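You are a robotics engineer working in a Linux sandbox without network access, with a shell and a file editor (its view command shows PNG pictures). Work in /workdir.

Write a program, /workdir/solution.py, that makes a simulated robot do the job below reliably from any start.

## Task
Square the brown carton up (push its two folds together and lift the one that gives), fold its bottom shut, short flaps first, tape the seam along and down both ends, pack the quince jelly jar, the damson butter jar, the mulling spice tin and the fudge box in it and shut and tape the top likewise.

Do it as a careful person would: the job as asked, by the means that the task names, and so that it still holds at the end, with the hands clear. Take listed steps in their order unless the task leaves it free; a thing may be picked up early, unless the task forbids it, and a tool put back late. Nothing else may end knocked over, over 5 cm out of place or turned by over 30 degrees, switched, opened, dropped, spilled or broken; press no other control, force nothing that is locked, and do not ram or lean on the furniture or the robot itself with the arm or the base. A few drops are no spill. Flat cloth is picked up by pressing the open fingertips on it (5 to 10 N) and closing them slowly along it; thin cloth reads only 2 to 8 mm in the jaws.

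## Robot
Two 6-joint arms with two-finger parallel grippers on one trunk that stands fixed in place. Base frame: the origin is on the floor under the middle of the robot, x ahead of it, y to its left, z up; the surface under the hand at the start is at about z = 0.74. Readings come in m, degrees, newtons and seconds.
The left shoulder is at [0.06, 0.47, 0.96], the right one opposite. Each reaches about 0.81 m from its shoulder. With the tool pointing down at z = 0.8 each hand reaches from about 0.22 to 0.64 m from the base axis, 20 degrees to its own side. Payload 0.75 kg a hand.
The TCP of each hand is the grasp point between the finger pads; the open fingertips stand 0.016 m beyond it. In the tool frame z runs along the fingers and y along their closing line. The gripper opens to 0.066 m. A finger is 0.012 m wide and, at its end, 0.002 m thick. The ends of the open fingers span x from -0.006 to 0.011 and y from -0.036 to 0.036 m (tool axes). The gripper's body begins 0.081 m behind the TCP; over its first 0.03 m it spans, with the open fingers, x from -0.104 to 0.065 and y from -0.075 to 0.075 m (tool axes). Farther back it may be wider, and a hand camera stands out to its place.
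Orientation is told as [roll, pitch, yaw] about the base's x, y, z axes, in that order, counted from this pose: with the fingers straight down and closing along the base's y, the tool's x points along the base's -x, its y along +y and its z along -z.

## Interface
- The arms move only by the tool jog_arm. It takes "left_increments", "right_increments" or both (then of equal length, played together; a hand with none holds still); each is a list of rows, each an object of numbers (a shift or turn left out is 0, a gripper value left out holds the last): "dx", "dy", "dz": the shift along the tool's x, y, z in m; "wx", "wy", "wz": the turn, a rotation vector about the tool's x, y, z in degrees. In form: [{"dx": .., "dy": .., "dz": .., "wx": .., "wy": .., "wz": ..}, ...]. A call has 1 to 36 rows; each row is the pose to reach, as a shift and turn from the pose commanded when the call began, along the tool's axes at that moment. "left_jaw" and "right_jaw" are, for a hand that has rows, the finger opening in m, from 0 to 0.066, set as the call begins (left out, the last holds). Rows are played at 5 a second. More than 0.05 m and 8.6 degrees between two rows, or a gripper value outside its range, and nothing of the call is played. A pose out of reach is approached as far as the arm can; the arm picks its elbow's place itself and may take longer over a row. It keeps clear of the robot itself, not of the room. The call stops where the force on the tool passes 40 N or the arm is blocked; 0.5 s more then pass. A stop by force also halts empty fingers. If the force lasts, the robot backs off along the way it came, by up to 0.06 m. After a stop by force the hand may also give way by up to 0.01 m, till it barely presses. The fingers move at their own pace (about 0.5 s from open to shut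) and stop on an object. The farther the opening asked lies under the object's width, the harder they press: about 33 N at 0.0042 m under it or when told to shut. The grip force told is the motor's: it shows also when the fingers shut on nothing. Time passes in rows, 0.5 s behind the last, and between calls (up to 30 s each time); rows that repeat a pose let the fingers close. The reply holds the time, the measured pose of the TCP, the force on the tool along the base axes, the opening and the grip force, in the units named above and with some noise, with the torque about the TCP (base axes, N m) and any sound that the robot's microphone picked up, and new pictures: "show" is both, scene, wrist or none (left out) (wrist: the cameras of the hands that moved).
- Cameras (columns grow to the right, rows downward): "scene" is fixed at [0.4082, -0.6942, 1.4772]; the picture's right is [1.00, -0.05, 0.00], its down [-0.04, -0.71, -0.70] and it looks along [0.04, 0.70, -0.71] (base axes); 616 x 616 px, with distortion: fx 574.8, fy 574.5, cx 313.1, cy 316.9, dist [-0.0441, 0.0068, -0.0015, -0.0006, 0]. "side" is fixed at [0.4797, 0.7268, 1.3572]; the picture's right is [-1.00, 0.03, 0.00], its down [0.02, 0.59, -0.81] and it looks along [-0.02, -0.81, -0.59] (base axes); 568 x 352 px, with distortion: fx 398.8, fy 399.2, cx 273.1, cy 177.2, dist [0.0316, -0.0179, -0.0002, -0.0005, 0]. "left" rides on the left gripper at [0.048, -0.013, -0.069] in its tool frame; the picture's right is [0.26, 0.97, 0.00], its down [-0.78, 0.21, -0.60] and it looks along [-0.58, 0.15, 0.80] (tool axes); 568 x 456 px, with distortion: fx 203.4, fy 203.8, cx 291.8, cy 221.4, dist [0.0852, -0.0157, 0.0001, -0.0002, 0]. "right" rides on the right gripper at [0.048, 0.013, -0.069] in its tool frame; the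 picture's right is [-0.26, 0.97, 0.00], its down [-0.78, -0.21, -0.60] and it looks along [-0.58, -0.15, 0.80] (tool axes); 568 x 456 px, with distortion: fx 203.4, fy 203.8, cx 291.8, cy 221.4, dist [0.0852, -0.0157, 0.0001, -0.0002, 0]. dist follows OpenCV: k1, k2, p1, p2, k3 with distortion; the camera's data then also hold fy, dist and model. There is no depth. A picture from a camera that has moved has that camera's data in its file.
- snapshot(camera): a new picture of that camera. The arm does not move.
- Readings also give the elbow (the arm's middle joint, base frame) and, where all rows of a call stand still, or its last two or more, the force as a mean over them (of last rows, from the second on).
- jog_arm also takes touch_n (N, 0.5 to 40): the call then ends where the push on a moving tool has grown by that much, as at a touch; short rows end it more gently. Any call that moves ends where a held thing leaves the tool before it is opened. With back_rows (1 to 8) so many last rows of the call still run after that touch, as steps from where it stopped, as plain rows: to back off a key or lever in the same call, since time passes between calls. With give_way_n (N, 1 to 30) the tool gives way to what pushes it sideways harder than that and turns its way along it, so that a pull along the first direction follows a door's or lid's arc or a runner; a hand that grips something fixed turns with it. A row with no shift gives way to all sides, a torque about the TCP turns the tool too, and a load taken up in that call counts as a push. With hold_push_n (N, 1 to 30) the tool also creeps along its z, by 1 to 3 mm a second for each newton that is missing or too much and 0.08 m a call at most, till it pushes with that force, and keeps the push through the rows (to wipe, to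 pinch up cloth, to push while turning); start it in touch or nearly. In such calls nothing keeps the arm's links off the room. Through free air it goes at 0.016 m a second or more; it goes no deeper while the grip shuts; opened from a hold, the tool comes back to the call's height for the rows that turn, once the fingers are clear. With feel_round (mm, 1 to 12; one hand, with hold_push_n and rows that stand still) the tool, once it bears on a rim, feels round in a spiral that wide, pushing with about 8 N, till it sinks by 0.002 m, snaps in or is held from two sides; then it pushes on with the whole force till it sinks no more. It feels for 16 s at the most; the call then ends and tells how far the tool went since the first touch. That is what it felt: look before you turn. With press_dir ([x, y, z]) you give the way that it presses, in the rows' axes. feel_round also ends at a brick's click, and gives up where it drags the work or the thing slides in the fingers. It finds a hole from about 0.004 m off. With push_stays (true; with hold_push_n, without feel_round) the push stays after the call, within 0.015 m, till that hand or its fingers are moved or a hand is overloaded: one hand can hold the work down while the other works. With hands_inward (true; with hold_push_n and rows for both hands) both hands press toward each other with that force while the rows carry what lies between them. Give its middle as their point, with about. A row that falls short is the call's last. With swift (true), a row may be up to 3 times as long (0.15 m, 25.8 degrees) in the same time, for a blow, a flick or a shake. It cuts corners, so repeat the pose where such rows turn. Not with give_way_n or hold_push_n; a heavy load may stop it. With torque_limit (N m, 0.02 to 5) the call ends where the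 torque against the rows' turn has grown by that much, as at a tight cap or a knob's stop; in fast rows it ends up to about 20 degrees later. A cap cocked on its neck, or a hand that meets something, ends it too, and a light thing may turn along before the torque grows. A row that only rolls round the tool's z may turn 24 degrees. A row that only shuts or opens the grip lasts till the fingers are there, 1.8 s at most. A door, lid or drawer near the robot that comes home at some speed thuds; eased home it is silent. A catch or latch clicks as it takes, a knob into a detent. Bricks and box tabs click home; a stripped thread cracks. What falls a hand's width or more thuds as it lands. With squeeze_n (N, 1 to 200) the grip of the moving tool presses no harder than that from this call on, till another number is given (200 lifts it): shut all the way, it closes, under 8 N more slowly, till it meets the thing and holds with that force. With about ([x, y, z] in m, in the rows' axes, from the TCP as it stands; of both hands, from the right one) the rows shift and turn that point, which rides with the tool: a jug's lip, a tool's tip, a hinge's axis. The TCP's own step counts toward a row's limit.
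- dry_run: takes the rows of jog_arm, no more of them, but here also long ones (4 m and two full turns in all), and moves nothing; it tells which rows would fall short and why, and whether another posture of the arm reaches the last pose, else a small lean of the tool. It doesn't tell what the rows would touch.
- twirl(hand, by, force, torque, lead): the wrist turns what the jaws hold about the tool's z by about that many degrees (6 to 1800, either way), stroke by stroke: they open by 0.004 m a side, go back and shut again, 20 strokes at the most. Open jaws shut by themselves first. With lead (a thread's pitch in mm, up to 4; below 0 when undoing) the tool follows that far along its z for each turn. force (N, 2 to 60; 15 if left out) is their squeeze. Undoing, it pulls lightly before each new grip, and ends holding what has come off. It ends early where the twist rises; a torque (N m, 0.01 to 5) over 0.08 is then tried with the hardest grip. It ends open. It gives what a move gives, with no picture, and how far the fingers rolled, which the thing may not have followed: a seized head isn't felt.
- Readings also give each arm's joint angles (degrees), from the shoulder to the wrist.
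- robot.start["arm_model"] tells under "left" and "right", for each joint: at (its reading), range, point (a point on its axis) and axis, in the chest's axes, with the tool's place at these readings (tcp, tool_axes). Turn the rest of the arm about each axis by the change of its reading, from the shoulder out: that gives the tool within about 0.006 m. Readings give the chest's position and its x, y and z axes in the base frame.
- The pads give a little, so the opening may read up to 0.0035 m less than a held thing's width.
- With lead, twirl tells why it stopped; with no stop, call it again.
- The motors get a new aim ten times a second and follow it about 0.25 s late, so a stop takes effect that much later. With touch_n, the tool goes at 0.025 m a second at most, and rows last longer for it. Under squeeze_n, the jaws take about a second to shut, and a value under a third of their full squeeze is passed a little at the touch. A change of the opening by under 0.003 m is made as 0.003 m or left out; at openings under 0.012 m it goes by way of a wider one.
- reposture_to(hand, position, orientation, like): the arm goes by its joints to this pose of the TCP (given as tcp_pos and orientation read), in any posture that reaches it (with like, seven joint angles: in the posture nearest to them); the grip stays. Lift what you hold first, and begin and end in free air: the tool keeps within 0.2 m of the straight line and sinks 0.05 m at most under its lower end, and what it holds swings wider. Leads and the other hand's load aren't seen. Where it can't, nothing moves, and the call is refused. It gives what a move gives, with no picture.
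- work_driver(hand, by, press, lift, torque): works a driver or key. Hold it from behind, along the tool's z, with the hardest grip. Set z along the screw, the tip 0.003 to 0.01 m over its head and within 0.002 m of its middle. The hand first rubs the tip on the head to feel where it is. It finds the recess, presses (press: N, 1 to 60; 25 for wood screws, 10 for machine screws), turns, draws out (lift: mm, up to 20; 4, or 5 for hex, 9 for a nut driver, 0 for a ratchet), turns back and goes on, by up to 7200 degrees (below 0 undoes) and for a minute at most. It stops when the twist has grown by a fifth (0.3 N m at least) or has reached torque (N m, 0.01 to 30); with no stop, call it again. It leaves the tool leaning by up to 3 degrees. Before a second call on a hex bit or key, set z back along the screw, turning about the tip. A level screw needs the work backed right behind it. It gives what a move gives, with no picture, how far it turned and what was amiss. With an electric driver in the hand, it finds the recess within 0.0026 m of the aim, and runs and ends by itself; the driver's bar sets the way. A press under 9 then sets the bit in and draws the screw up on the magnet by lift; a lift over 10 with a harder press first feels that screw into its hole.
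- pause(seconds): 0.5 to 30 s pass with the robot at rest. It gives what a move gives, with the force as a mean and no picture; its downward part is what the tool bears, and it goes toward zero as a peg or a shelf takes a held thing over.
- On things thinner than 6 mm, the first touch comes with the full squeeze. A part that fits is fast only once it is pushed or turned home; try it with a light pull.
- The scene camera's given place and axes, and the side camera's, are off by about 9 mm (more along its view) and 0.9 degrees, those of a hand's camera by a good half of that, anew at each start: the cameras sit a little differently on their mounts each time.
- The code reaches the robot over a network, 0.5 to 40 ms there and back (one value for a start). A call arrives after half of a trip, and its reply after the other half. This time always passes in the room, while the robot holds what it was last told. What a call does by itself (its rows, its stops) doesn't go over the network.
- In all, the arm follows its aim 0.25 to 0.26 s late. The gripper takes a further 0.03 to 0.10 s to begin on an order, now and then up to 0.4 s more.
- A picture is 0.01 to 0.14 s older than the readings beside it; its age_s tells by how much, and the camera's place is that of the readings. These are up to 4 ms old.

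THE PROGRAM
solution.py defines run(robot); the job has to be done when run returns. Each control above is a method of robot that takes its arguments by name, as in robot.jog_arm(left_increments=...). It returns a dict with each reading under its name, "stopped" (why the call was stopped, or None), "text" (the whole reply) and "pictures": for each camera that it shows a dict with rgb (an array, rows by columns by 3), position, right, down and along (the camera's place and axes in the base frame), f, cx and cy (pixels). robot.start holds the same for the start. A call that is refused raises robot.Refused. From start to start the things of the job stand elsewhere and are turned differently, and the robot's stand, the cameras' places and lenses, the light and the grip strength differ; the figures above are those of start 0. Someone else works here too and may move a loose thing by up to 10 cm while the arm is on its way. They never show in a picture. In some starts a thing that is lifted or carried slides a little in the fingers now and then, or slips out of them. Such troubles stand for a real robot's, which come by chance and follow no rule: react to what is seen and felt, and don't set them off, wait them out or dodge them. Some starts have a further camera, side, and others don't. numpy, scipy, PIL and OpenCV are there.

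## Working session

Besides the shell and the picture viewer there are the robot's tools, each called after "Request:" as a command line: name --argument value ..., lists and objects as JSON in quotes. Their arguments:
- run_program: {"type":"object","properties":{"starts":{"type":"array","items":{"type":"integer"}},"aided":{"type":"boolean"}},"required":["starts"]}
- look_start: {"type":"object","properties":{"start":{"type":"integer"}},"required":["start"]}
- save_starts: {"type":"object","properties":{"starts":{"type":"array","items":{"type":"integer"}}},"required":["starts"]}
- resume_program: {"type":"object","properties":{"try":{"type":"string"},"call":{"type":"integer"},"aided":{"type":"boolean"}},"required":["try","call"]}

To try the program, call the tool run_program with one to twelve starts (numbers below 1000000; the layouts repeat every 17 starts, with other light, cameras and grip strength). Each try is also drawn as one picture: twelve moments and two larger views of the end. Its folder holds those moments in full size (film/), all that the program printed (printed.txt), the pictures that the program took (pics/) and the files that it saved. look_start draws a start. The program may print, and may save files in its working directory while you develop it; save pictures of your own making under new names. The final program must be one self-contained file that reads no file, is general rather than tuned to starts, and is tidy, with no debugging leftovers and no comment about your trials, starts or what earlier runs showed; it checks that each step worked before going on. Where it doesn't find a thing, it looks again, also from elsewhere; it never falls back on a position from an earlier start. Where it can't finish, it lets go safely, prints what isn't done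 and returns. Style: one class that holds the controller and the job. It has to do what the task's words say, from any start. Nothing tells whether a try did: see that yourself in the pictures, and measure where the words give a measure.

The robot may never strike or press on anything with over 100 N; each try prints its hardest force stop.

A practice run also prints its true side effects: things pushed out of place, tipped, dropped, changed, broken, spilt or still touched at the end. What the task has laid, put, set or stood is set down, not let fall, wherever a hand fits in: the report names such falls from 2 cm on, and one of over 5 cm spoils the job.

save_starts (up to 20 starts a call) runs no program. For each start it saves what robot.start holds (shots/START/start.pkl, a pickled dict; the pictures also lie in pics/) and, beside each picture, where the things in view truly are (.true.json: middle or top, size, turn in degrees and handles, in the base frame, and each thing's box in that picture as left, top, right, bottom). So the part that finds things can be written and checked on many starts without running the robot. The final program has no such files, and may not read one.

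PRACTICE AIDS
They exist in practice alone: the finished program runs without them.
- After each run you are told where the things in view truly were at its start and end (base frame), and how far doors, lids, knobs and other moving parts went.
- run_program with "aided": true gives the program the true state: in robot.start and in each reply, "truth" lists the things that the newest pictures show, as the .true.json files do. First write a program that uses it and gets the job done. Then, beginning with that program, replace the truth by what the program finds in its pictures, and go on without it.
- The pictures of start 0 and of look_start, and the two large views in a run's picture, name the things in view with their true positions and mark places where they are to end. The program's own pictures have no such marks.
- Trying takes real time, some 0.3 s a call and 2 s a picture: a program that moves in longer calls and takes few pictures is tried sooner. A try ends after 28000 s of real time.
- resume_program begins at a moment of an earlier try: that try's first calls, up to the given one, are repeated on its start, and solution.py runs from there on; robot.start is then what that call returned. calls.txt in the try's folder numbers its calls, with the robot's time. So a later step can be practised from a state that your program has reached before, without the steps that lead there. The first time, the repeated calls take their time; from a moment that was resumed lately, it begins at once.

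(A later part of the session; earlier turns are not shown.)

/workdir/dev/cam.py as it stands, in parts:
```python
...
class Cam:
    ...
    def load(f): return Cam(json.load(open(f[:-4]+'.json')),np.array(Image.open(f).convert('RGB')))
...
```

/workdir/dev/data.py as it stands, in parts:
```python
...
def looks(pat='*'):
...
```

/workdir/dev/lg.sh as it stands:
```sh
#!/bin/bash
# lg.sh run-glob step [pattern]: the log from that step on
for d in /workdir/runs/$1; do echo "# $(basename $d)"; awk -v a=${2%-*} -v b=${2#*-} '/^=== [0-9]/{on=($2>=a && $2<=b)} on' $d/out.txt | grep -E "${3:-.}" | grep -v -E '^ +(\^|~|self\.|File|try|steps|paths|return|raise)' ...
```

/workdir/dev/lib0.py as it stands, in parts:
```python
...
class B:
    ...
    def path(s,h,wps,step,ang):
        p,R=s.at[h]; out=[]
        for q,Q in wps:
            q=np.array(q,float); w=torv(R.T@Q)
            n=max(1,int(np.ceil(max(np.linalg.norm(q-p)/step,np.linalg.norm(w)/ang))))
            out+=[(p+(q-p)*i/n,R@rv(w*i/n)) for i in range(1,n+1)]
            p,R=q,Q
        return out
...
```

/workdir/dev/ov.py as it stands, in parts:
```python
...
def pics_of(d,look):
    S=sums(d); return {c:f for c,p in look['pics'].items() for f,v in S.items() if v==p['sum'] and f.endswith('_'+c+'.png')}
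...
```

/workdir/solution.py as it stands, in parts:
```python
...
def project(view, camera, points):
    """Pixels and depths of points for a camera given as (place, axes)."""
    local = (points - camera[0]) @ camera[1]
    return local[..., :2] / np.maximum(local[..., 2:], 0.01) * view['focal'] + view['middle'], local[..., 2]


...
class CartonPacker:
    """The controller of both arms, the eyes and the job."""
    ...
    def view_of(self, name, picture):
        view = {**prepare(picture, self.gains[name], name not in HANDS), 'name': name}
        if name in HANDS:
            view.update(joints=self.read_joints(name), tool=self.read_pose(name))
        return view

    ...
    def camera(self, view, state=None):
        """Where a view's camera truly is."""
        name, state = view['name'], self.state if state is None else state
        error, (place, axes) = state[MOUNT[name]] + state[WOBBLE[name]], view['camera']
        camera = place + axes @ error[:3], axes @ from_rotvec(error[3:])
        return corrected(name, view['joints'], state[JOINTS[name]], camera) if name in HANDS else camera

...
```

```bash
cd /workdir/dev; W=200 ./lg.sh "074_start410" 1 | head -40; cat /tmp/pf.py
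```

```text
# 074_start410
=== 1 square the carton up call=13 W=33
[14] centre_carton:1042 C(470,-190,742) y-90 t0 th2 |r e=[2 -1 1] F=[-13 -5 1] w=66
[15] centre_carton:1043 C(470,-190,742) y-90 t0 th2 |r e=[1 -2 0] F=[4 1 5] w=66
[16] centre_carton:1044 C(470,-190,742) y-90 t0 th2 |r e=[1 -1 0] F=[3 0 6] w=66
[17] centre_carton:1044 C(470,-190,742) y-90 t0 th2 |r e=[0 -2 -1] F=[0 -1 4] w=66
[18] centre_carton:1044 C(470,-190,742) y-90 t0 th2 |r e=[1 -1 2] F=[2 -1 8] w=66
[19] centre_carton:1044 C(471,-190,742) y-90 t0 th2 |r e=[1 -1 5] F=[2 -2 12] w=66
[20] centre_carton:1046 C(435,-162,742) y-96 t0 th2 |r e=[10 -1 10] F=[12 2 4] w=66
[21] centre_carton:1047 C(433,-163,742) y-96 t0 th2 |r e=[2 0 -2] F=[0 0 -8] w=66
 see#3 ag[98 102 29 108] 4.6s [431 -162] A-6 sk-87 ERR[-2 1 0 1]
[26] push_folds:1080 C(433,-163,742) y-96 t0 th2 |l e=[0 1 4] F=[-13 14 3] w=0 |r e=[3 0 0] F=[1 1 4] w=0
 see#4 ag[114 33 67 41] 4.3s [432 -163] A-6 sk-88 ERR[-1 0 0 0]
[31] push_folds:1082 C(433,-163,742) y-96 t0 th2 |l e=[3 -1 3] F=[-12 13 6] w=0 |r e=[2 0 2] F=[1 -1 6] w=0
[32] push_folds:1083 C(433,-163,742) y-96 t0 th2 |l e=[5 -4 6] F=[-2 3 5] w=0 |r e=[2 -1 1] F=[1 0 4] w=0
[33] push_folds:1083 C(433,-163,742) y-96 t0 th2 |l e=[4 -3 7] F=[1 0 5] w=0 |r e=[3 -2 2] F=[2 -1 6] w=0
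[34] push_folds:1083 C(433,-163,742) y-96 t0 th2 |l e=[4 -3 7] F=[2 0 5] w=0 |r e=[3 -2 1] F=[2 -1 5] w=0
[35] push_folds:1083 C(433,-163,742) y-96 t0 th2 |l e=[4 -3 6] F=[0 1 5] w=0 |r e=[2 -1 1] F=[-1 0 6] w=0
[36] push_folds:1083 C(433,-163,742) y-96 t0 th2 |l e=[3 -3 5] F=[-6 9 7] w=0 |r e=[2 -1 2] F=[-8 -1 10] w=0
[37] push_folds:1083 C(433,-163,742) y-96 t0 th2 |l e=[4 -3 9] F=[-14 18 14] w=0 |r e=[2 -1 6] F=[-18 0 26] w=0
[38] push_folds:1083 C(433,-163,742) y-96 t0 th2 |l e=[4 -4 13] F=[-8 12 15] w=0
[39] push_folds:1087 C(433,-163,742) y-96 t0 th2 |l e=[1 0 2] F=[-4 5 -5] w=0 |r e=[2 -1 0] F=[-2 0 -6] w=0
[40] push_folds:1088 C(433,-169,742) y-96 t0 th2 |l e=[4 0 5] F=[-14 16 8] w=0 |r e=[4 -2 0] F=[8 -4 -6] w=0
[41] push_folds:1091 C(433,-169,742) y-96 t0 th2 |r e=[2 -2 0] F=[9 -4 -8] w=0
[42] push_folds:1091 C(433,-169,742) y-96 t0 th2 |r e=[2 -7 0] F=[9 -11 -5] w=0
[43] push_folds:1091 C(434,-167,742) y-96 t0 th2 |r e=[4 -12 -1] F=[6 -16 -5] w=0
[44] push_folds:1091 C(436,-165,742) y-96 t0 th2 |r e=[3 -16 -1] F=[4 -19 -6] w=0
[45] push_folds:1091 C(439,-162,742) y-97 t0 th2 |r e=[3 -18 -1] F=[2 -21 -3] w=0
[46] push_folds:1091 C(441,-161,742) y-97 t0 th2 |r e=[4 -22 -1] F=[2 -25 -2] w=0
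[47] push_folds:1091 C(444,-157,742) y-97 t0 th2 |r e=[5 -24 -1] F=[0 -27 2] w=0
[48] push_folds:1104 C(445,-147,762) y-98 t10 th2 |r e=[3 -15 -3] F=[-3 -17 -8] w=0
[49] raise_walls:1142 C(456,-107,785) y-97 t23 th2 |l e=[23 13 11] F=[0 20 6] w=0 |r e=[9 -29 4] F=[-13 -27 6] w=0
[50] raise_walls:1142 C(460,-100,742) y-96 t0 th2 |l e=[0 0 0] F=[6 -7 -1] w=0 |r e=[0 0 0] F=[8 5 2] w=0 STOP stopped in row 4 (left hand): the force on the tool passed its limit at 40 N (the reading
 RETRY the left arm was blocked
[51] square_up:1061 C(460,-100,742) y-96 t0 th2 |r e=[2 1 6] F=[13 4 -2] w=0
[52] square_up:1062 C(460,-100,742) y-96 t0 th2 |l e=[2 0 12] F=[-1 2 -8] w=0 |r e=[0 -1 5] F=[2 -1 -8] w=0
[55] square_up:1063 C(460,-100,742) y-96 t0 th2 |l e=[-2 4 9] F=[-7 9 -6] w=0 |r e=[-1 0 2] F=[0 -3 0] w=0
 see#5 ag[176 80 126 144] 1.1s [460 -99] A-6 sk-88 ERR[0 1 0 0]
[60] push_folds:1080 C(460,-100,742) y-96 t0 th2 |l e=[-2 0 2] F=[0 -1 5] w=0 |r e=[2 2 0] F=[-9 0 4] w=0
 see#6 ag[123 25 64 45] 4.4s [459 -100] A-6 sk-88 ERR[-1 0 0 0]
import glob,re,sys
for f in sorted(sum([glob.glob(f'/workdir/runs/{p}/out.txt') for p in sys.argv[1:]],[])):
    L=[l for l in open(f) if re.match(r'\[\d+\] (push_folds|raise_walls|square_up)',l)]
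    tries=[];cur=[]
    for l in L:
        cur.append(l)
        if 'square_up' in l and 'push_folds' in ''.join(cur): tries.append(cur);cur=[]
    for t in tries:
        both=[l for l in t if 'push_folds' in l]
        ln=[int(re.search(r':(\d+)',l).group(1)) for l in both]
        u=sorted(set(ln))
        def g(k,h,last=True):
            c=[l for l,n in zip(both,ln) if n==u[k] and '|'+h in l]
            m=re.search(r'\|'+h+r' e=(\[.*?\]) F=(\[.*?\])',c[-1 if last else 0]); return re.sub(r' +',' ',m.group(1)).replace('[ ','[')
        C=lambda l:(re.search(r'C\((.*?)\) y(\S+) t(\S+) th(\S+)',l) or [0,'','','',''])
        try: print(f.split('/')[3],C(both[0])[1],'L',g(1,'l'),g(2,'l'),g(3,'l'),g(4,'l'),'R',g(2,'r'),g(3,'r'),g(4,'r'),'n',ln.count(u[5]),'t',C(both[-1])[3],'th',C(both[-1])[4],'->',C(t[-1])[4])
        except Exception as e: print(f,e)
```

```bash
cd /workdir/dev; W=200 ./lg.sh "074_start403" 1 | head -40; python3 /tmp/pf.py | tail -42
```

```text
# 074_start403
=== 1 square the carton up call=13 W=32
[14] centre_carton:1042 C(370,-190,742) y-90 t0 th2 |r e=[2 0 1] F=[-9 -5 3] w=66
[15] centre_carton:1043 C(370,-190,742) y-90 t0 th2 |r e=[3 1 2] F=[2 1 6] w=66
[16] centre_carton:1044 C(370,-190,742) y-90 t0 th2 |r e=[2 1 1] F=[2 1 4] w=66
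[17] centre_carton:1044 C(370,-190,742) y-90 t0 th2 |r e=[2 1 1] F=[3 1 5] w=66
[18] centre_carton:1044 C(370,-190,742) y-90 t0 th2 |r e=[2 2 2] F=[0 -1 10] w=66
[19] centre_carton:1044 C(371,-189,742) y-90 t0 th2 |r e=[3 2 6] F=[-1 -3 17] w=66
[20] centre_carton:1046 C(396,-162,742) y-90 t0 th2 |r e=[5 1 9] F=[-13 -11 18] w=66
[21] centre_carton:1047 C(395,-163,742) y-90 t0 th2 |r e=[0 0 -4] F=[0 1 -7] w=66
 see#3 ag[124 154 47 109] 4.9s [397 -162] A0 sk-88 ERR[2 1 0 0]
[26] push_folds:1080 C(395,-163,742) y-90 t0 th2 |l e=[1 1 0] F=[-8 11 4] w=0 |r e=[2 -1 0] F=[2 -1 6] w=0
 see#4 ag[43 160 49 -17] 4.8s [395 -163] A0 sk-89 ERR[0 0 0 -1]
[31] push_folds:1082 C(395,-163,742) y-90 t0 th2 |l e=[-2 0 1] F=[2 -4 4] w=0 |r e=[1 0 0] F=[3 0 5] w=0
[32] push_folds:1083 C(395,-163,742) y-90 t0 th2 |l e=[-1 -1 1] F=[2 -1 4] w=0 |r e=[1 -1 -1] F=[2 0 6] w=0
[33] push_folds:1083 C(395,-163,742) y-90 t0 th2 |l e=[-2 1 -1] F=[-5 4 6] w=0 |r e=[0 0 0] F=[0 -1 5] w=0
[34] push_folds:1083 C(395,-163,742) y-90 t0 th2 |l e=[-3 1 0] F=[-6 9 6] w=0 |r e=[-1 0 -1] F=[-4 1 5] w=0
[35] push_folds:1083 C(395,-163,742) y-90 t0 th2 |l e=[-1 -1 3] F=[-9 13 12] w=0 |r e=[1 -1 -1] F=[-1 1 5] w=0
[36] push_folds:1083 C(395,-163,742) y-90 t0 th2 |l e=[1 -2 6] F=[-9 12 9] w=0 |r e=[1 -1 2] F=[-12 0 14] w=0
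[37] push_folds:1083 C(395,-163,742) y-90 t0 th2 |r e=[1 -1 5] F=[-16 1 25] w=0
[38] push_folds:1087 C(395,-163,742) y-90 t0 th2 |l e=[0 -1 0] F=[-2 1 -5] w=0 |r e=[0 0 0] F=[-4 1 -6] w=0
[39] push_folds:1088 C(396,-168,742) y-90 t0 th2 |l e=[2 1 1] F=[-9 12 6] w=0 |r e=[2 -1 0] F=[8 -4 -8] w=0
[40] push_folds:1091 C(396,-168,742) y-90 t0 th2 |r e=[2 -2 0] F=[9 -4 -7] w=0
[41] push_folds:1091 C(396,-168,742) y-90 t0 th2 |r e=[3 -7 0] F=[10 -10 -6] w=0
[42] push_folds:1091 C(396,-167,742) y-90 t0 th2 |r e=[6 -12 0] F=[9 -16 -7] w=0
[43] push_folds:1091 C(398,-166,742) y-89 t0 th2 |r e=[7 -17 0] F=[9 -24 -5] w=0
[44] push_folds:1091 C(399,-165,742) y-89 t0 th2 |r e=[8 -22 0] F=[9 -28 -5] w=0
[45] push_folds:1091 C(401,-164,742) y-89 t0 th2 |r e=[10 -27 0] F=[9 -32 -5] w=0
[46] push_folds:1104 C(403,-162,742) y-88 t0 th31 |r e=[6 -12 1] F=[-1 -12 -4] w=0
[47] raise_walls:1142 C(399,-163,745) y-87 t2 th71 |l e=[0 6 -10] F=[-1 4 -10] w=0 |r e=[2 -4 2] F=[-9 -8 0] w=0
[48] raise_walls:1142 C(398,-208,757) y-85 t8 th92 |l e=[0 3 -8] F=[11 -14 -11] w=0 |r e=[3 -4 6] F=[-8 -8 10] w=0
[49] raise_walls:1142 C(402,-210,742) y-84 t0 th118 |l e=[0 0 -5] F=[10 -11 -9] w=0 |r e=[0 5 8] F=[8 10 7] w=0
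[50] raise_walls:1145 C(404,-211,742) y-83 t0 th123 |l e=[-1 0 -3] F=[10 -11 -9] w=0 |r e=[2 2 9] F=[4 4 4] w=0
[51] raise_walls:1145 C(405,-212,742) y-83 t0 th128 |l e=[0 0 -4] F=[8 -11 -10] w=0 |r e=[2 2 8] F=[1 2 9] w=0
[52] raise_walls:1145 C(405,-216,742) y-84 t0 th134 |l e=[0 1 -5] F=[8 -10 -10] w=0 |r e=[1 1 4] F=[-8 -6 5] w=0
[53] raise_walls:1145 C(408,-213,742) y-83 t0 th135 |l e=[0 2 -7] F=[10 -11 -11] w=0 |r e=[5 -1 9] F=[-6 -10 13] w=0
[54] raise_walls:1151 C(396,-234,742) y-85 t0 th76 |l e=[0 0 0] F=[-7 10 5] w=0 |r e=[0 1 -3] F=[11 1 -2] w=0
[55] square_up:1062 C(396,-234,742) y-85 t0 th76 |l e=[-1 2 -4] F=[0 1 -7] w=0 |r e=[-1 -1 -2] F=[0 1 -6] w=0
[56] square_up:1063 C(396,-234,742) y-85 t0 th76 |l e=[1 0 -3] F=[1 0 -8] w=0 |r e=[0 0 -2] F=[6 0 0] w=0
 see#5 ag[28 100 79 61] 4.4s [396 -234] A5 sk-14 ERR[0 0 0 0]
```

```bash
cat /tmp/sp.py; cd /workdir/dev; cat > sp2.py <<'E'
import glob,sys,pickle,numpy as np
sys.path.insert(0,'/workdir'); import solution as S
from scipy.spatial.transform import Rotation
def tip(L,h):
    ax=Rotation.from_euler('xyz',L[h+'_orientation'],degrees=True).as_matrix()@S.TOOL_DOWN
    return np.array(L[h+'_tcp_pos'])+S.TCP_TO_TIP*ax[:,2]
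for d in sorted(sum([glob.glob(f'/workdir/runs/{p}') for p in sys.argv[1:]],[])):
    try: L=pickle.load(open(d+'/log.pkl','rb'))
    except Exception: continue
    rows=[]
    for l in L:
        at=l.get('at',[''])[0]
        if at=='push_folds': rows.append(l)
        elif at in('raise_walls','square_up') and rows:
            ln=[r['at'][1] for r in rows]; u=sorted(set(ln))
            if len(u)>=7:
                G=lambda k:[r['L'] for r in rows if r['at'][1]==u[k]]
                sp=lambda R:np.linalg.norm(tip(R,'left')-tip(R,'right'))*1000
                z0=tip(G(2)[-1],'left')[2]
                th=[t['now'] for t in G(6)[-1].get('truth',[]) if 'left wall' in t['name'] or 'right wall' in t['name']]
                print(d[-12:],'Lz',[round((tip(R,'left')[2]-z0)*1000,1) for R in (G(3)[-1],G(4)[-1],G(5)[-1],G(6)[-1])],'span',[round(sp(R)-sp(G(4)[-1])) for R in G(5)],round(sp(G(6)[-1])-sp(G(4)[-1])),'th',th[:1])
            rows=[]
E
python3 sp2.py '06[0-9]*' '07*' | sed 's/np.float64//g' | tr -d '()' | tail -48
```

```text
import glob,re,sys,pickle,numpy as np
for f in sorted(sum([glob.glob(f'/workdir/runs/{p}/log.pkl') for p in sys.argv[1:]],[])):
    G=[g for g in pickle.load(open(f,'rb')) if 'at' in g]
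    for i,g in enumerate(G):
        if g['at'][0]=='raise_walls' and G[i-1]['at'][0]=='push_folds':
            P=lambda g,h:np.array(g['L'][h+'_tcp_pos']); sp=lambda g:np.linalg.norm(P(g,'left')-P(g,'right'))
            F=lambda g,h:np.round(g['L'][h+'_wrist_force']).astype(int)
            a,b=G[i-2],G[i-1]
            print(f.split('/')[3],f'{(sp(b)-sp(a))*1000:.1f}','dL',np.round((P(b,'left')-P(a,'left'))*1000,1),'dR',np.round((P(b,'right')-P(a,'right'))*1000),'FL',F(a,'left'),F(b,'left'),'FR',F(a,'right'),F(b,'right')); break
060_start118 Lz [4.0, 5.9, 5.6, 5.5] span [-5, -5, -5, -5, -5] -17 th [30.5]
/061_start10 Lz [1.8, 6.6, 6.1, 6.1] span [-3, -4, -4, -5, -5] -16 th [29.8]
/061_start12 Lz [0.5, 2.7, 2.5, 0.1] span [-5, -5, -5, -5, -5] -19 th [30.3]
/061_start14 Lz [0.6, 4.5, 2.5, 2.3] span [-7, -7, -8, -8, -8, -8, -8] -17 th [30.4]
s/061_start3 Lz [0.6, 2.6, 2.2, 2.1] span [-7, -7, -7, -7, -7, -7] -21 th [29.9]
s/061_start6 Lz [0.6, 2.5, 2.2, 0.2] span [-5, -6, -6, -6, -6] -20 th [30.8]
s/061_start8 Lz [0.5, 2.5, 1.9, 0.3] span [-8, -9, -8, -9, -9, -9] -21 th [31.4]
062_start119 Lz [0.4, 2.6, 2.0, -0.0] span [-7, -7, -8, -8, -8, -7, -8, -8] -21 th [31.2]
062_start120 Lz [0.5, 3.5, 2.7, 2.5] span [-6, -6, -7, -7, -6, -6] -20 th [31.0]
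062_start121 Lz [0.4, 2.8, 2.6, 2.5] span [-5, -6, -6, -6, -6, -6, -6] -19 th [29.9]
062_start122 Lz [3.7, 5.7, 5.2, 5.1] span [-6, -7, -7, -7, -8, -8] -21 th [30.4]
062_start123 Lz [0.5, 3.0, 2.6, 2.2] span [-1, -2, -2, -1, -1] -15 th [30.1]
062_start125 Lz [0.7, 2.8, 2.5, 0.6] span [-6, -6, -6, -6, -6] -20 th [30.5]
062_start127 Lz [0.7, 2.5, 2.3, 2.2] span [-7, -7, -8, -8, -7, -8] -20 th [31.2]
062_start129 Lz [3.9, 7.0, 6.8, 6.8] span [-5, -5, -6, -6, -6] -17 th [30.2]
062_start130 Lz [1.0, 3.2, 2.7, 2.5] span [-5, -5, -5, -5, -5, -5] -19 th [29.7]
062_start131 Lz [0.8, 2.5, 2.2, 0.3] span [-4, -5, -5, -5, -5] -19 th [30.7]
062_start132 Lz [1.3, 2.6, 2.2, 2.1] span [-6, -12, -12, -12, -13, -12] -25 th [30.8]
062_start133 Lz [2.0, 2.5, 2.1, 0.5] span [-7, -13, -18, -18, -18, -18, -18, -18, -18] -27 th [30.7]
067_start207 Lz [0.1, 2.8, 2.3, 0.2] span [-7, -7, -7, -7, -7, -7] -21 th [30.6]
067_start210 Lz [1.9, 6.0, 5.4, 5.5] span [-5, -5, -5, -5, -5] -19 th [30.9]
067_start211 Lz [1.2, 3.1, 2.5, 1.0] span [-6, -8, -8, -8, -8, -7] -21 th [29.8]
067_start347 Lz [0.5, 2.8, 0.6, 0.6] span [-7, -11, -11, -12, -12, -12, -12] -25 th [30.2]
069_start207 Lz [-0.0, 2.5, 2.1, 0.3] span [-9, -9, -9, -9, -9, -9] -23 th [31.0]
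070_start207 Lz [0.2, 2.5, 2.3, 2.0] span [-7, -7, -7, -7, -7, -8] -22 th [30.7]
070_start210 Lz [1.0, 6.0, 5.4, 5.4] span [-4, -4, -4, -4, -4] -18 th [31.0]
070_start343 Lz [0.6, 2.7, 2.4, 2.0] span [-6, -7, -7, -7, -8, -8] -22 th [30.5]
070_start347 Lz [0.9, 1.5, 0.6, 0.9] span [-7, -11, -11, -11, -11, -11, -12] -25 th [29.0]
071_start207 Lz [-0.0, 2.3, 2.3, 2.0] span [-8, -8, -9, -9, -9, -9] -23 th [30.5]
071_start210 Lz [0.7, 6.0, 5.2, 4.3] span [-5, -5, -5, -6, -5, -6] -21 th [31.4]
071_start347 Lz [1.1, 1.8, 0.5, 0.2] span [-7, -12, -14, -15, -14, -15, -14] -28 th [30.1]
072_start210 Lz [1.8, 6.2, 5.6, 5.7] span [-4, -4, -5, -5, -5] -19 th [30.8]
072_start343 Lz [0.1, 2.6, 2.6, 2.2] span [-6, -7, -7, -7, -7] -21 th [30.0]
072_start347 Lz [0.4, 1.4, 0.3, 0.3] span [-7, -11, -12, -12, -12, -12, -12] -26 th [30.7]
074_start400 Lz [1.5, 5.4, 5.2, 4.9] span [-1, -1, -1, -1, -1] -16 th [29.4]
074_start401 Lz [0.5, 3.2, 2.6, 2.5] span [-7, -8, -8, -9, -9, -10] -21 th [30.8]
074_start402 Lz [0.4, 3.0, 3.0, 2.6] span [-3, -4, -4, -4, -4] -17 th [29.4]
074_start403 Lz [1.9, 2.9, 2.4, 0.3] span [-6, -7, -7, -7, -8, -8] -22 th [30.8]
074_start404 Lz [2.2, 2.2, 2.1, 1.9] span [-7, -10, -10, -11, -10, -10] -23 th [30.7]
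074_start405 Lz [0.4, 2.5, 2.0, 1.8] span [-6, -8, -8, -8, -8, -8, -7] -17 th [30.8]
074_start406 Lz [0.3, 3.0, 2.6, 2.4] span [-5, -6, -6, -6, -6] -19 th [29.9]
074_start407 Lz [1.9, 5.5, 4.9, 4.7] span [-4, -5, -5, -5, -5] -17 th [30.4]
074_start408 Lz [1.6, 2.7, 2.2, 0.2] span [-5, -5, -6, -6, -5, -5, -6] -19 th [31.0]
074_start409 Lz [0.4, 4.4, 2.9, 2.5] span [-6, -8, -8, -8, -8, -8] -21 th [30.2]
074_start410 Lz [3.7, 6.6, 7.0, 9.6] span [-6, -6, -7, -6, -7, -8, -8] -21 th [2.1]
074_start410 Lz [11.6, 0.3, 0.5, 0.5] span [-8, -13, -20] 10 th [2.0]
074_start410 Lz [13.6, 4.5, 5.0, 5.0] span [-6, -13, -18, -25] 1 th [2.0]
074_start411 Lz [1.5, 3.0, 2.4, 1.9] span [-6, -10, -10, -10, -10, -10] -24 th [30.2]
```

```bash
cd /workdir/dev; W=200 ./lg.sh "074_start405" 3 | head -24; W=200 ./lg.sh "074_start411" 3 | head -24;  W=200 ./lg.sh "074_start403" 3 | head -20; grep -h -m1 "raise_walls" ../runs/07[0-4]*/out.txt | sed -E 's/.*th([0-9]+) \|l e=(\[[^]]*\]).*\|r e=(\[[^]]*\]).*/\1 \2 \3/' | tr -s ' ' | tr '\n' ';'
```

```text
# 074_start405
=== 3 fold the bottom shut call=91 W=188
 see#9 ag[108 42 63 101] 0.6s [417 -115] A-18 sk-3 fl[0 0 1 0] ERR[6 0 0 0][0 -1 1 -1]
[96] short:1255(411,-115,866) A-18 t90 sk-3 F0 L1 N0 R1 |l e=[0 -1 -3] F=[-1 -18 0] w=40 |r e=[-1 1 1] F=[-17 -14 -7] w=66
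 see#10 ag[95 46 55 8] 0.5s [417 -116] A-18 sk-3 fl[0 0 1 0] ERR[6 -1 0 0][0 -1 1 -1]
[101] short:1258(393,-112,866) A-18 t90 sk2 F106 L-1 N0 R1 |l e=[-1 0 1] F=[-4 14 1] w=40 |r e=[4 -2 8] F=[21 14 6] w=66
[102] short:1260(417,-126,866) A-17 t90 sk3 F101 L-1 N90 R0 |l e=[1 -4 18] F=[1 -7 12] w=40
[103] short:1261(416,-124,866) A-17 t90 sk2 F58 L-1 N100 R0 |r e=[1 0 2] F=[-23 -16 -9] w=66
 see#11 ag[81 44 13 25] 0.6s [423 -123] A-17 sk2 fl[56 0 99 0] ERR[6 1 0 0][-2 1 -1 0]
[108] short:1266(416,-124,866) A-17 t90 sk2 F58 L-1 N102 R0 |r e=[0 0 -2] F=[20 16 5] w=66
[109] short:1268(414,-128,866) A-19 t90 sk2 F97 L-1 N103 R-1 |r e=[4 2 14] F=[15 11 11] w=66
[110] short:1269(414,-129,866) A-19 t90 sk2 F97 L-1 N75 R-2 |l e=[0 0 -3] F=[2 -19 -1] w=40
[111] meet_left_flap:1307(413,-129,866) A-19 t90 sk2 F97 L-1 N75 R-2 |l e=[1 0 -3] F=[1 -15 -5] w=50
 see#12 ag[97 50 -2 19] 0.6s [420 -128] A-19 sk2 fl[97 0 99 0] ERR[7 1 0 1][0 1 23 1]
[116] meet_left_flap:1309(413,-129,866) A-19 t90 sk2 F97 L-1 N75 R-2 |l e=[0 0 -1] F=[-3 15 3] w=50
[117] meet_left_flap:1310(413,-129,866) A-19 t90 sk2 F97 L0 N75 R-2 |l e=[0 0 -1] F=[-4 12 1] w=2
[118] left_flap:1293(410,-139,866) A-18 t90 sk2 F97 L22 N76 R-1 |l e=[3 2 12] F=[-3 21 9] w=6
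[119] left_flap:1293(405,-150,862) A-12 t87 sk3 F97 L25 N77 R-1 |l e=[-4 -6 37] F=[-3 13 18] w=16
 RETRY a short flap is in the way
[120] leave:1233(409,-130,866) A-20 t90 sk0 F98 L-23 N73 R-2 |l e=[-4 -5 -2] F=[2 -16 -5] w=2
[121] leave:1234(410,-130,866) A-20 t90 sk0 F98 L-7 N73 R-3 |l e=[-2 -3 -3] F=[2 -12 -6] w=40
[122] leave:1235(409,-130,866) A-20 t90 sk0 F98 L-6 N72 R-3 |l e=[0 0 -4] F=[2 -5 -6] w=40
[123] leave:1237(405,-130,866) A-20 t90 sk2 F58 L-6 N59 R-1 |l e=[-1 -1 -4] F=[0 1 -8] w=40 |r e=[0 0 -1] F=[-9 -9 -7] w=66
 see#13 ag[108 61 23 36] 0.8s [412 -129] A-20 sk2 fl[57 -7 59 -1] ERR[7 1 0 0][0 0 0 0]
# 074_start411
=== 3 fold the bottom shut call=92 W=168
 see#9 ag[110 54 52 69] 0.6s [381 -110] A-19 sk-3 fl[0 0 0 0] ERR[-3 -3 0 1][0 -1 0 0]
[97] short:1255(384,-107,866) A-19 t90 sk-3 F0 L1 N0 R0 |l e=[-1 0 -3] F=[-2 -18 -2] w=40 |r e=[-2 0 1] F=[-13 -12 -4] w=66
 see#10 ag[113 36 45 8] 0.5s [381 -111] A-19 sk-2 fl[0 0 1 0] ERR[-3 -4 0 1][0 -1 0 0]
[102] short:1258(364,-104,866) A-18 t90 sk3 F110 L-1 N0 R0 |l e=[-3 -2 1] F=[-2 12 2] w=40 |r e=[3 -2 6] F=[15 12 5] w=66
[103] short:1260(392,-122,866) A-17 t90 sk3 F103 L-1 N87 R0 |l e=[0 -5 21] F=[0 -8 15] w=40
[104] short:1261(391,-120,866) A-17 t90 sk2 F59 L-1 N102 R0 |r e=[-1 -2 2] F=[-16 -14 -6] w=66
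 see#11 ag[90 55 7 18] 0.6s [388 -123] A-17 sk3 fl[58 0 99 0] ERR[-4 -4 0 0][-1 1 -3 0]
[109] short:1266(391,-120,866) A-17 t90 sk2 F59 L-1 N105 R0 |r e=[-1 -2 -3] F=[17 13 3] w=66
[110] short:1268(387,-124,866) A-19 t90 sk2 F99 L-1 N106 R-2 |r e=[4 2 13] F=[11 9 16] w=66
[111] short:1269(387,-124,866) A-19 t90 sk2 F99 L-1 N61 R-2 |l e=[-1 1 -3] F=[1 -12 -4] w=40
[112] meet_left_flap:1307(387,-124,866) A-19 t90 sk2 F99 L-1 N61 R-2 |l e=[-1 0 -3] F=[-2 -16 -4] w=50
 see#12 ag[87 63 -5 14] 0.5s [383 -126] A-19 sk2 fl[97 0 97 0] ERR[-4 -2 0 0][-1 1 36 2]
[117] meet_left_flap:1309(387,-124,866) A-19 t90 sk2 F99 L-1 N61 R-2 |l e=[-1 2 0] F=[-4 14 2] w=50
[118] meet_left_flap:1310(387,-124,866) A-19 t90 sk2 F99 L-1 N61 R-2 |l e=[0 0 0] F=[-2 12 2] w=2
[119] left_flap:1293(384,-142,866) A-14 t90 sk2 F99 L10 N61 R-1 |l e=[-2 0 15] F=[-4 21 10] w=9
[121] left_flap:1293(380,-154,863) A-11 t87 sk3 F99 L10 N62 R-1 |r e=[6 -3 13] F=[-8 -14 6] w=65
[121] left_flap:1293(380,-154,863) A-11 t87 sk3 F99 L10 N62 R-1 |l e=[0 0 1] F=[-1 -14 -1] w=19
 RETRY the left arm was blocked
[122] leave:1233(382,-120,869) A-21 t89 sk1 F102 L-19 N60 R-3 |l e=[-3 -3 5] F=[2 -18 -10] w=3
[123] leave:1234(386,-120,866) A-24 t89 sk1 F101 L-4 N60 R-3 |l e=[-1 -1 11] F=[1 -10 -6] w=40
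[124] leave:1235(386,-120,866) A-24 t89 sk1 F101 L-4 N60 R-3 |l e=[0 0 11] F=[2 2 -8] w=40
[125] leave:1237(386,-118,866) A-24 t90 sk2 F60 L-4 N60 R-1 |l e=[1 1 10] F=[2 1 -7] w=40 |r e=[-2 0 5] F=[1 1 -6] w=66
# 074_start403
=== 3 fold the bottom shut call=89 W=211
 see#9 ag[108 138 57 83] 0.7s [365 -106] A-22 sk4 fl[0 0 1 0] ERR[-2 -1 0 0][0 -1 1 -1]
[94] short:1255(367,-105,866) A-22 t90 sk5 F0 L1 N0 R1 |l e=[-1 -1 -1] F=[-1 -14 0] w=40 |r e=[-3 0 1] F=[-13 -13 -4] w=66
 see#10 ag[98 111 47 0] 0.5s [364 -107] A-22 sk4 fl[0 0 -2 0] ERR[-2 -2 0 -1][0 -1 -2 -1]
[99] short:1258(351,-99,866) A-22 t90 sk2 F109 L-2 N0 R1 |l e=[-3 -2 0] F=[-1 12 1] w=40 |r e=[4 -1 6] F=[15 12 4] w=66
[100] short:1260(369,-110,866) A-20 t90 sk2 F103 L-1 N105 R0 |l e=[0 -2 8] F=[1 -4 9] w=40
[101] short:1261(368,-111,866) A-20 t90 sk2 F59 L-1 N107 R0 |r e=[0 0 -6] F=[-1 0 -6] w=66
 see#11 ag[85 104 9 13] 0.5s [366 -112] A-20 sk2 fl[57 0 106 0] ERR[-2 -1 0 0][-2 1 -1 0]
[106] short:1266(368,-111,866) A-20 t90 sk2 F59 L-1 N107 R0 |r e=[1 1 -2] F=[14 15 3] w=66
[107] short:1268(363,-115,866) A-22 t90 sk2 F102 L-1 N108 R-5 |r e=[2 2 9] F=[6 5 8] w=66
[108] short:1269(362,-115,866) A-22 t90 sk1 F103 L-1 N79 R-4 |l e=[-1 -1 -2] F=[1 -16 -2] w=40
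[109] meet_left_flap:1307(362,-115,866) A-22 t90 sk1 F103 L-1 N79 R-4 |l e=[-1 -2 -2] F=[0 -12 -5] w=50
 see#12 ag[84 88 9 9] 0.5s [360 -118] A-21 sk2 fl[101 0 102 0] ERR[-2 -3 1 0][-2 1 23 4]
[114] meet_left_flap:1309(362,-115,866) A-22 t90 sk1 F103 L-1 N79 R-4 |l e=[0 -1 0] F=[-4 11 2] w=50
[115] meet_left_flap:1310(361,-118,866) A-21 t90 sk2 F104 L1 N78 R-4 |l e=[1 -1 1] F=[-3 13 5] w=2
[116] left_flap:1293(360,-122,866) A-19 t90 sk3 F104 L29 N79 R-2 |l e=[2 1 10] F=[-2 16 8] w=4
[117] left_flap:1293(360,-120,866) A-19 t90 sk3 F104 L69 N88 R-2 |l e=[1 -3 7] F=[1 11 7] w=2
[118] right_flap:1317(360,-120,866) A-19 t90 sk3 F89 L70 N88 R-2 |r e=[0 -1 -1] F=[0 1 -7] w=66
[119] right_flap:1318(360,-120,867) A-19 t90 sk3 F89 L70 N88 R-2 |r e=[-1 0 -1] F=[2 -2 6] w=66
70 [ 0 8 -10] [ 2 -5 2];70 [-1 4 -9] [ 2 -5 0];70 [ 1 8 -10] [ 4 -2 2];70 [ 6 11 -9] [ 6 -7 6];70 [ 1 8 -9] [ 3 -6 2];71 [ 1 7 -12] [ 2 -4 1];69 [ 5 11 -10] [ 5 -7 6];71 [ 0 5 -9] [ 2 -5 0];70 [ 0 8 -12] [ 4 -3 2];70 [ 5 10 -9] [ 5 -6 6];71 [ 0 6 -10] [ 1 -4 0];72 [ 2 7 -11] [ 2 -4 3];72 [ 0 6 -8] [ 3 -5 3];71 [ 0 6 -10] [ 2 -4 2];73 [ 3 4 -10] [ 1 -3 3];72 [ 3 11 -13] [ 4 -5 4];73 [ 0 6 -9] [ 2 -3 2];71 [ 1 5 -10] [ 2 -3 2];73 [ 5 10 -9] [ 5 -5 3];70 [ 1 9 -14] [ 3 -4 2];2 [23 13 11] [ 9 -29 4];72 [ 1 7 -11] [ 2 -3 1];
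```

```bash
cd /workdir/runs; for r in 07[0-4]*; do awk -v r=$r '/^=== [0-9]/{s=$2} /fold_short_flaps/{prev=cur; cur=$0; if (last ~ /fold_short/) n++; else n=1} /see#/{e=$0} /meet_left_flap/ && last ~ /fold_short/ {match(prev,/\|r e=\[[^]]*\]/); x=substr(prev,RSTART,RLENGTH); match(cur,/F-?[0-9]+ L-?[0-9]+ N-?[0-9]+ R-?[0-9]+/); y=substr(cur,RSTART,RLENGTH); match(e,/ERR\[[^]]*\]/); print r,s,y,x,substr(e,RSTART,RLENGTH)} /^\[/{last=$0}' $r/out.txt; done | tr -s ' ' | sort -k2,2n -s | cut -c1-80
```

```text
071_start207 3 F107 L-0 N86 R-6 |r e=[2 2 4] ERR[-2 -2 0 0]
071_start210 3 F106 L-1 N89 R-6 |r e=[2 2 5] ERR[ 0 0 -1 -1]
071_start347 3 F103 L-1 N90 R-5 |r e=[1 1 8] ERR[-3 4 0 0]
071_start347 3 F103 L-4 N88 R62 |r e=[ 2 5 10] ERR[ 7 23 -5 -1]
072_start210 3 F102 L-1 N88 R-5 |r e=[ 1 2 11] ERR[0 0 0 0]
072_start343 3 F108 L-1 N92 R-6 |r e=[1 3 2] ERR[-2 -3 0 0]
072_start347 3 F98 L-0 N76 R-2 |r e=[ 3 2 15] ERR[-1 3 0 0]
072_start347 3 F103 L-9 N90 R-5 |r e=[1 2 8] ERR[-3 1 0 1]
074_start400 3 F108 L0 N82 R-6 |r e=[ 2 -1 4] ERR[-3 -1 0 0]
074_start401 3 F108 L-1 N92 R-6 |r e=[2 1 2] ERR[0 6 0 0]
074_start402 3 F106 L-1 N88 R-5 |r e=[2 2 5] ERR[-3 -1 0 0]
074_start403 3 F103 L-1 N79 R-4 |r e=[2 2 9] ERR[-2 -1 0 0]
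074_start404 3 F107 L-1 N86 R-6 |r e=[1 2 4] ERR[-1 0 0 0]
074_start405 3 F97 L-1 N75 R-2 |r e=[ 4 2 14] ERR[6 1 0 0]
074_start405 3 F105 L-6 N89 R-5 |r e=[2 2 3] ERR[7 1 0 0]
074_start406 3 F109 L-1 N91 R-5 |r e=[1 1 1] ERR[-1 1 0 0]
074_start407 3 F106 L-1 N88 R-5 |r e=[1 2 4] ERR[-1 1 0 0]
074_start408 3 F105 L0 N87 R-6 |r e=[2 2 7] ERR[0 0 0 1]
074_start409 3 F108 L-1 N90 R-6 |r e=[2 3 4] ERR[-2 2 1 1]
074_start411 3 F99 L-1 N61 R-2 |r e=[ 4 2 13] ERR[-4 -4 0 0]
074_start411 3 F106 L-4 N96 R-4 |r e=[1 3 3] ERR[-2 0 -2 -2]
072_start210 14 F105 L-56 N96 R-59 |r e=[2 1 3] ERR[-1 -1 0 -1]
072_start343 14 |r e=[3 2 2] ERR[-5 -4 0 0]
072_start347 14 |r e=[2 1 5] ERR[-1 1 -1 -1]
073_start210 14 F104 L-56 N95 R-59 |r e=[2 1 4] ERR[-1 -2 0 -1]
074_start400 14 F105 L-57 N96 R-55 |r e=[4 2 3] ERR[-2 -2 1 0]
074_start401 14 |r e=[3 2 3] ERR[1 5 0 0]
074_start402 14 F104 L-55 N97 R-57 |r e=[2 1 3] ERR[-3 -1 0 0]
074_start403 14 |r e=[2 1 4] ERR[-2 -2 0 -1]
074_start404 14 |r e=[2 2 2] ERR[ 0 -3 0 1]
074_start405 14 |r e=[3 1 5] ERR[7 1 0 0]
074_start406 14 |r e=[1 3 4] ERR[-2 0 0 -1]
074_start407 14 |r e=[2 2 4] ERR[-1 0 1 1]
074_start408 14 F100 L-52 N102 R-56 |r e=[0 3 3] ERR[-1 0 -1 -1]
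074_start409 14 |r e=[2 1 4] ERR[ 0 1 0 -1]
074_start411 14 F104 L-54 N93 R-54 |r e=[4 2 3] ERR[-4 -3 0 0]
```

```bash
cd /workdir/dev; python3 - <<'E'
import pickle,sys,numpy as np,cv2
sys.path.insert(0,'/workdir')
import solution as S
from ov import pics_of
from PIL import Image
tiles=[]
for r in ('405','411','404'):
  d='/workdir/runs/074_start'+r
  L=pickle.load(open(d+'/looks.pkl','rb'))
  l=[l for l in L if l['step']==3 and l['at'][0]=='meet_left_flap'][0]
  P=pics_of(d,l); j=S.CartonPacker.__new__(S.CartonPacker); j.__dict__.update(pickle.loads(l['me'])); j.reading=l['L']; col=[]
  for c in ('scene','left'):
    im=np.array(Image.open(P[c]).convert('RGB'))
    v=j.view_of(c,{**l['pics'][c],'rgb':im}); u=S.project(v,j.camera(v),j.at(0,-0.03,0.04)[None])[0][0].astype(int)
    R=100 if c=='scene' else 170
    im=np.pad(im,((R,R),(R,R),(0,0)))[max(u[1],0):max(u[1],0)+2*R,max(u[0],0):max(u[0],0)+2*R]
    col.append(cv2.resize(np.uint8(255*(im/255.)**.55),(600,600),interpolation=cv2.INTER_CUBIC))
  tiles.append(np.vstack(col))
Image.fromarray(np.hstack(tiles)).save('/tmp/m.png')
E
```

```text
(no output)
```

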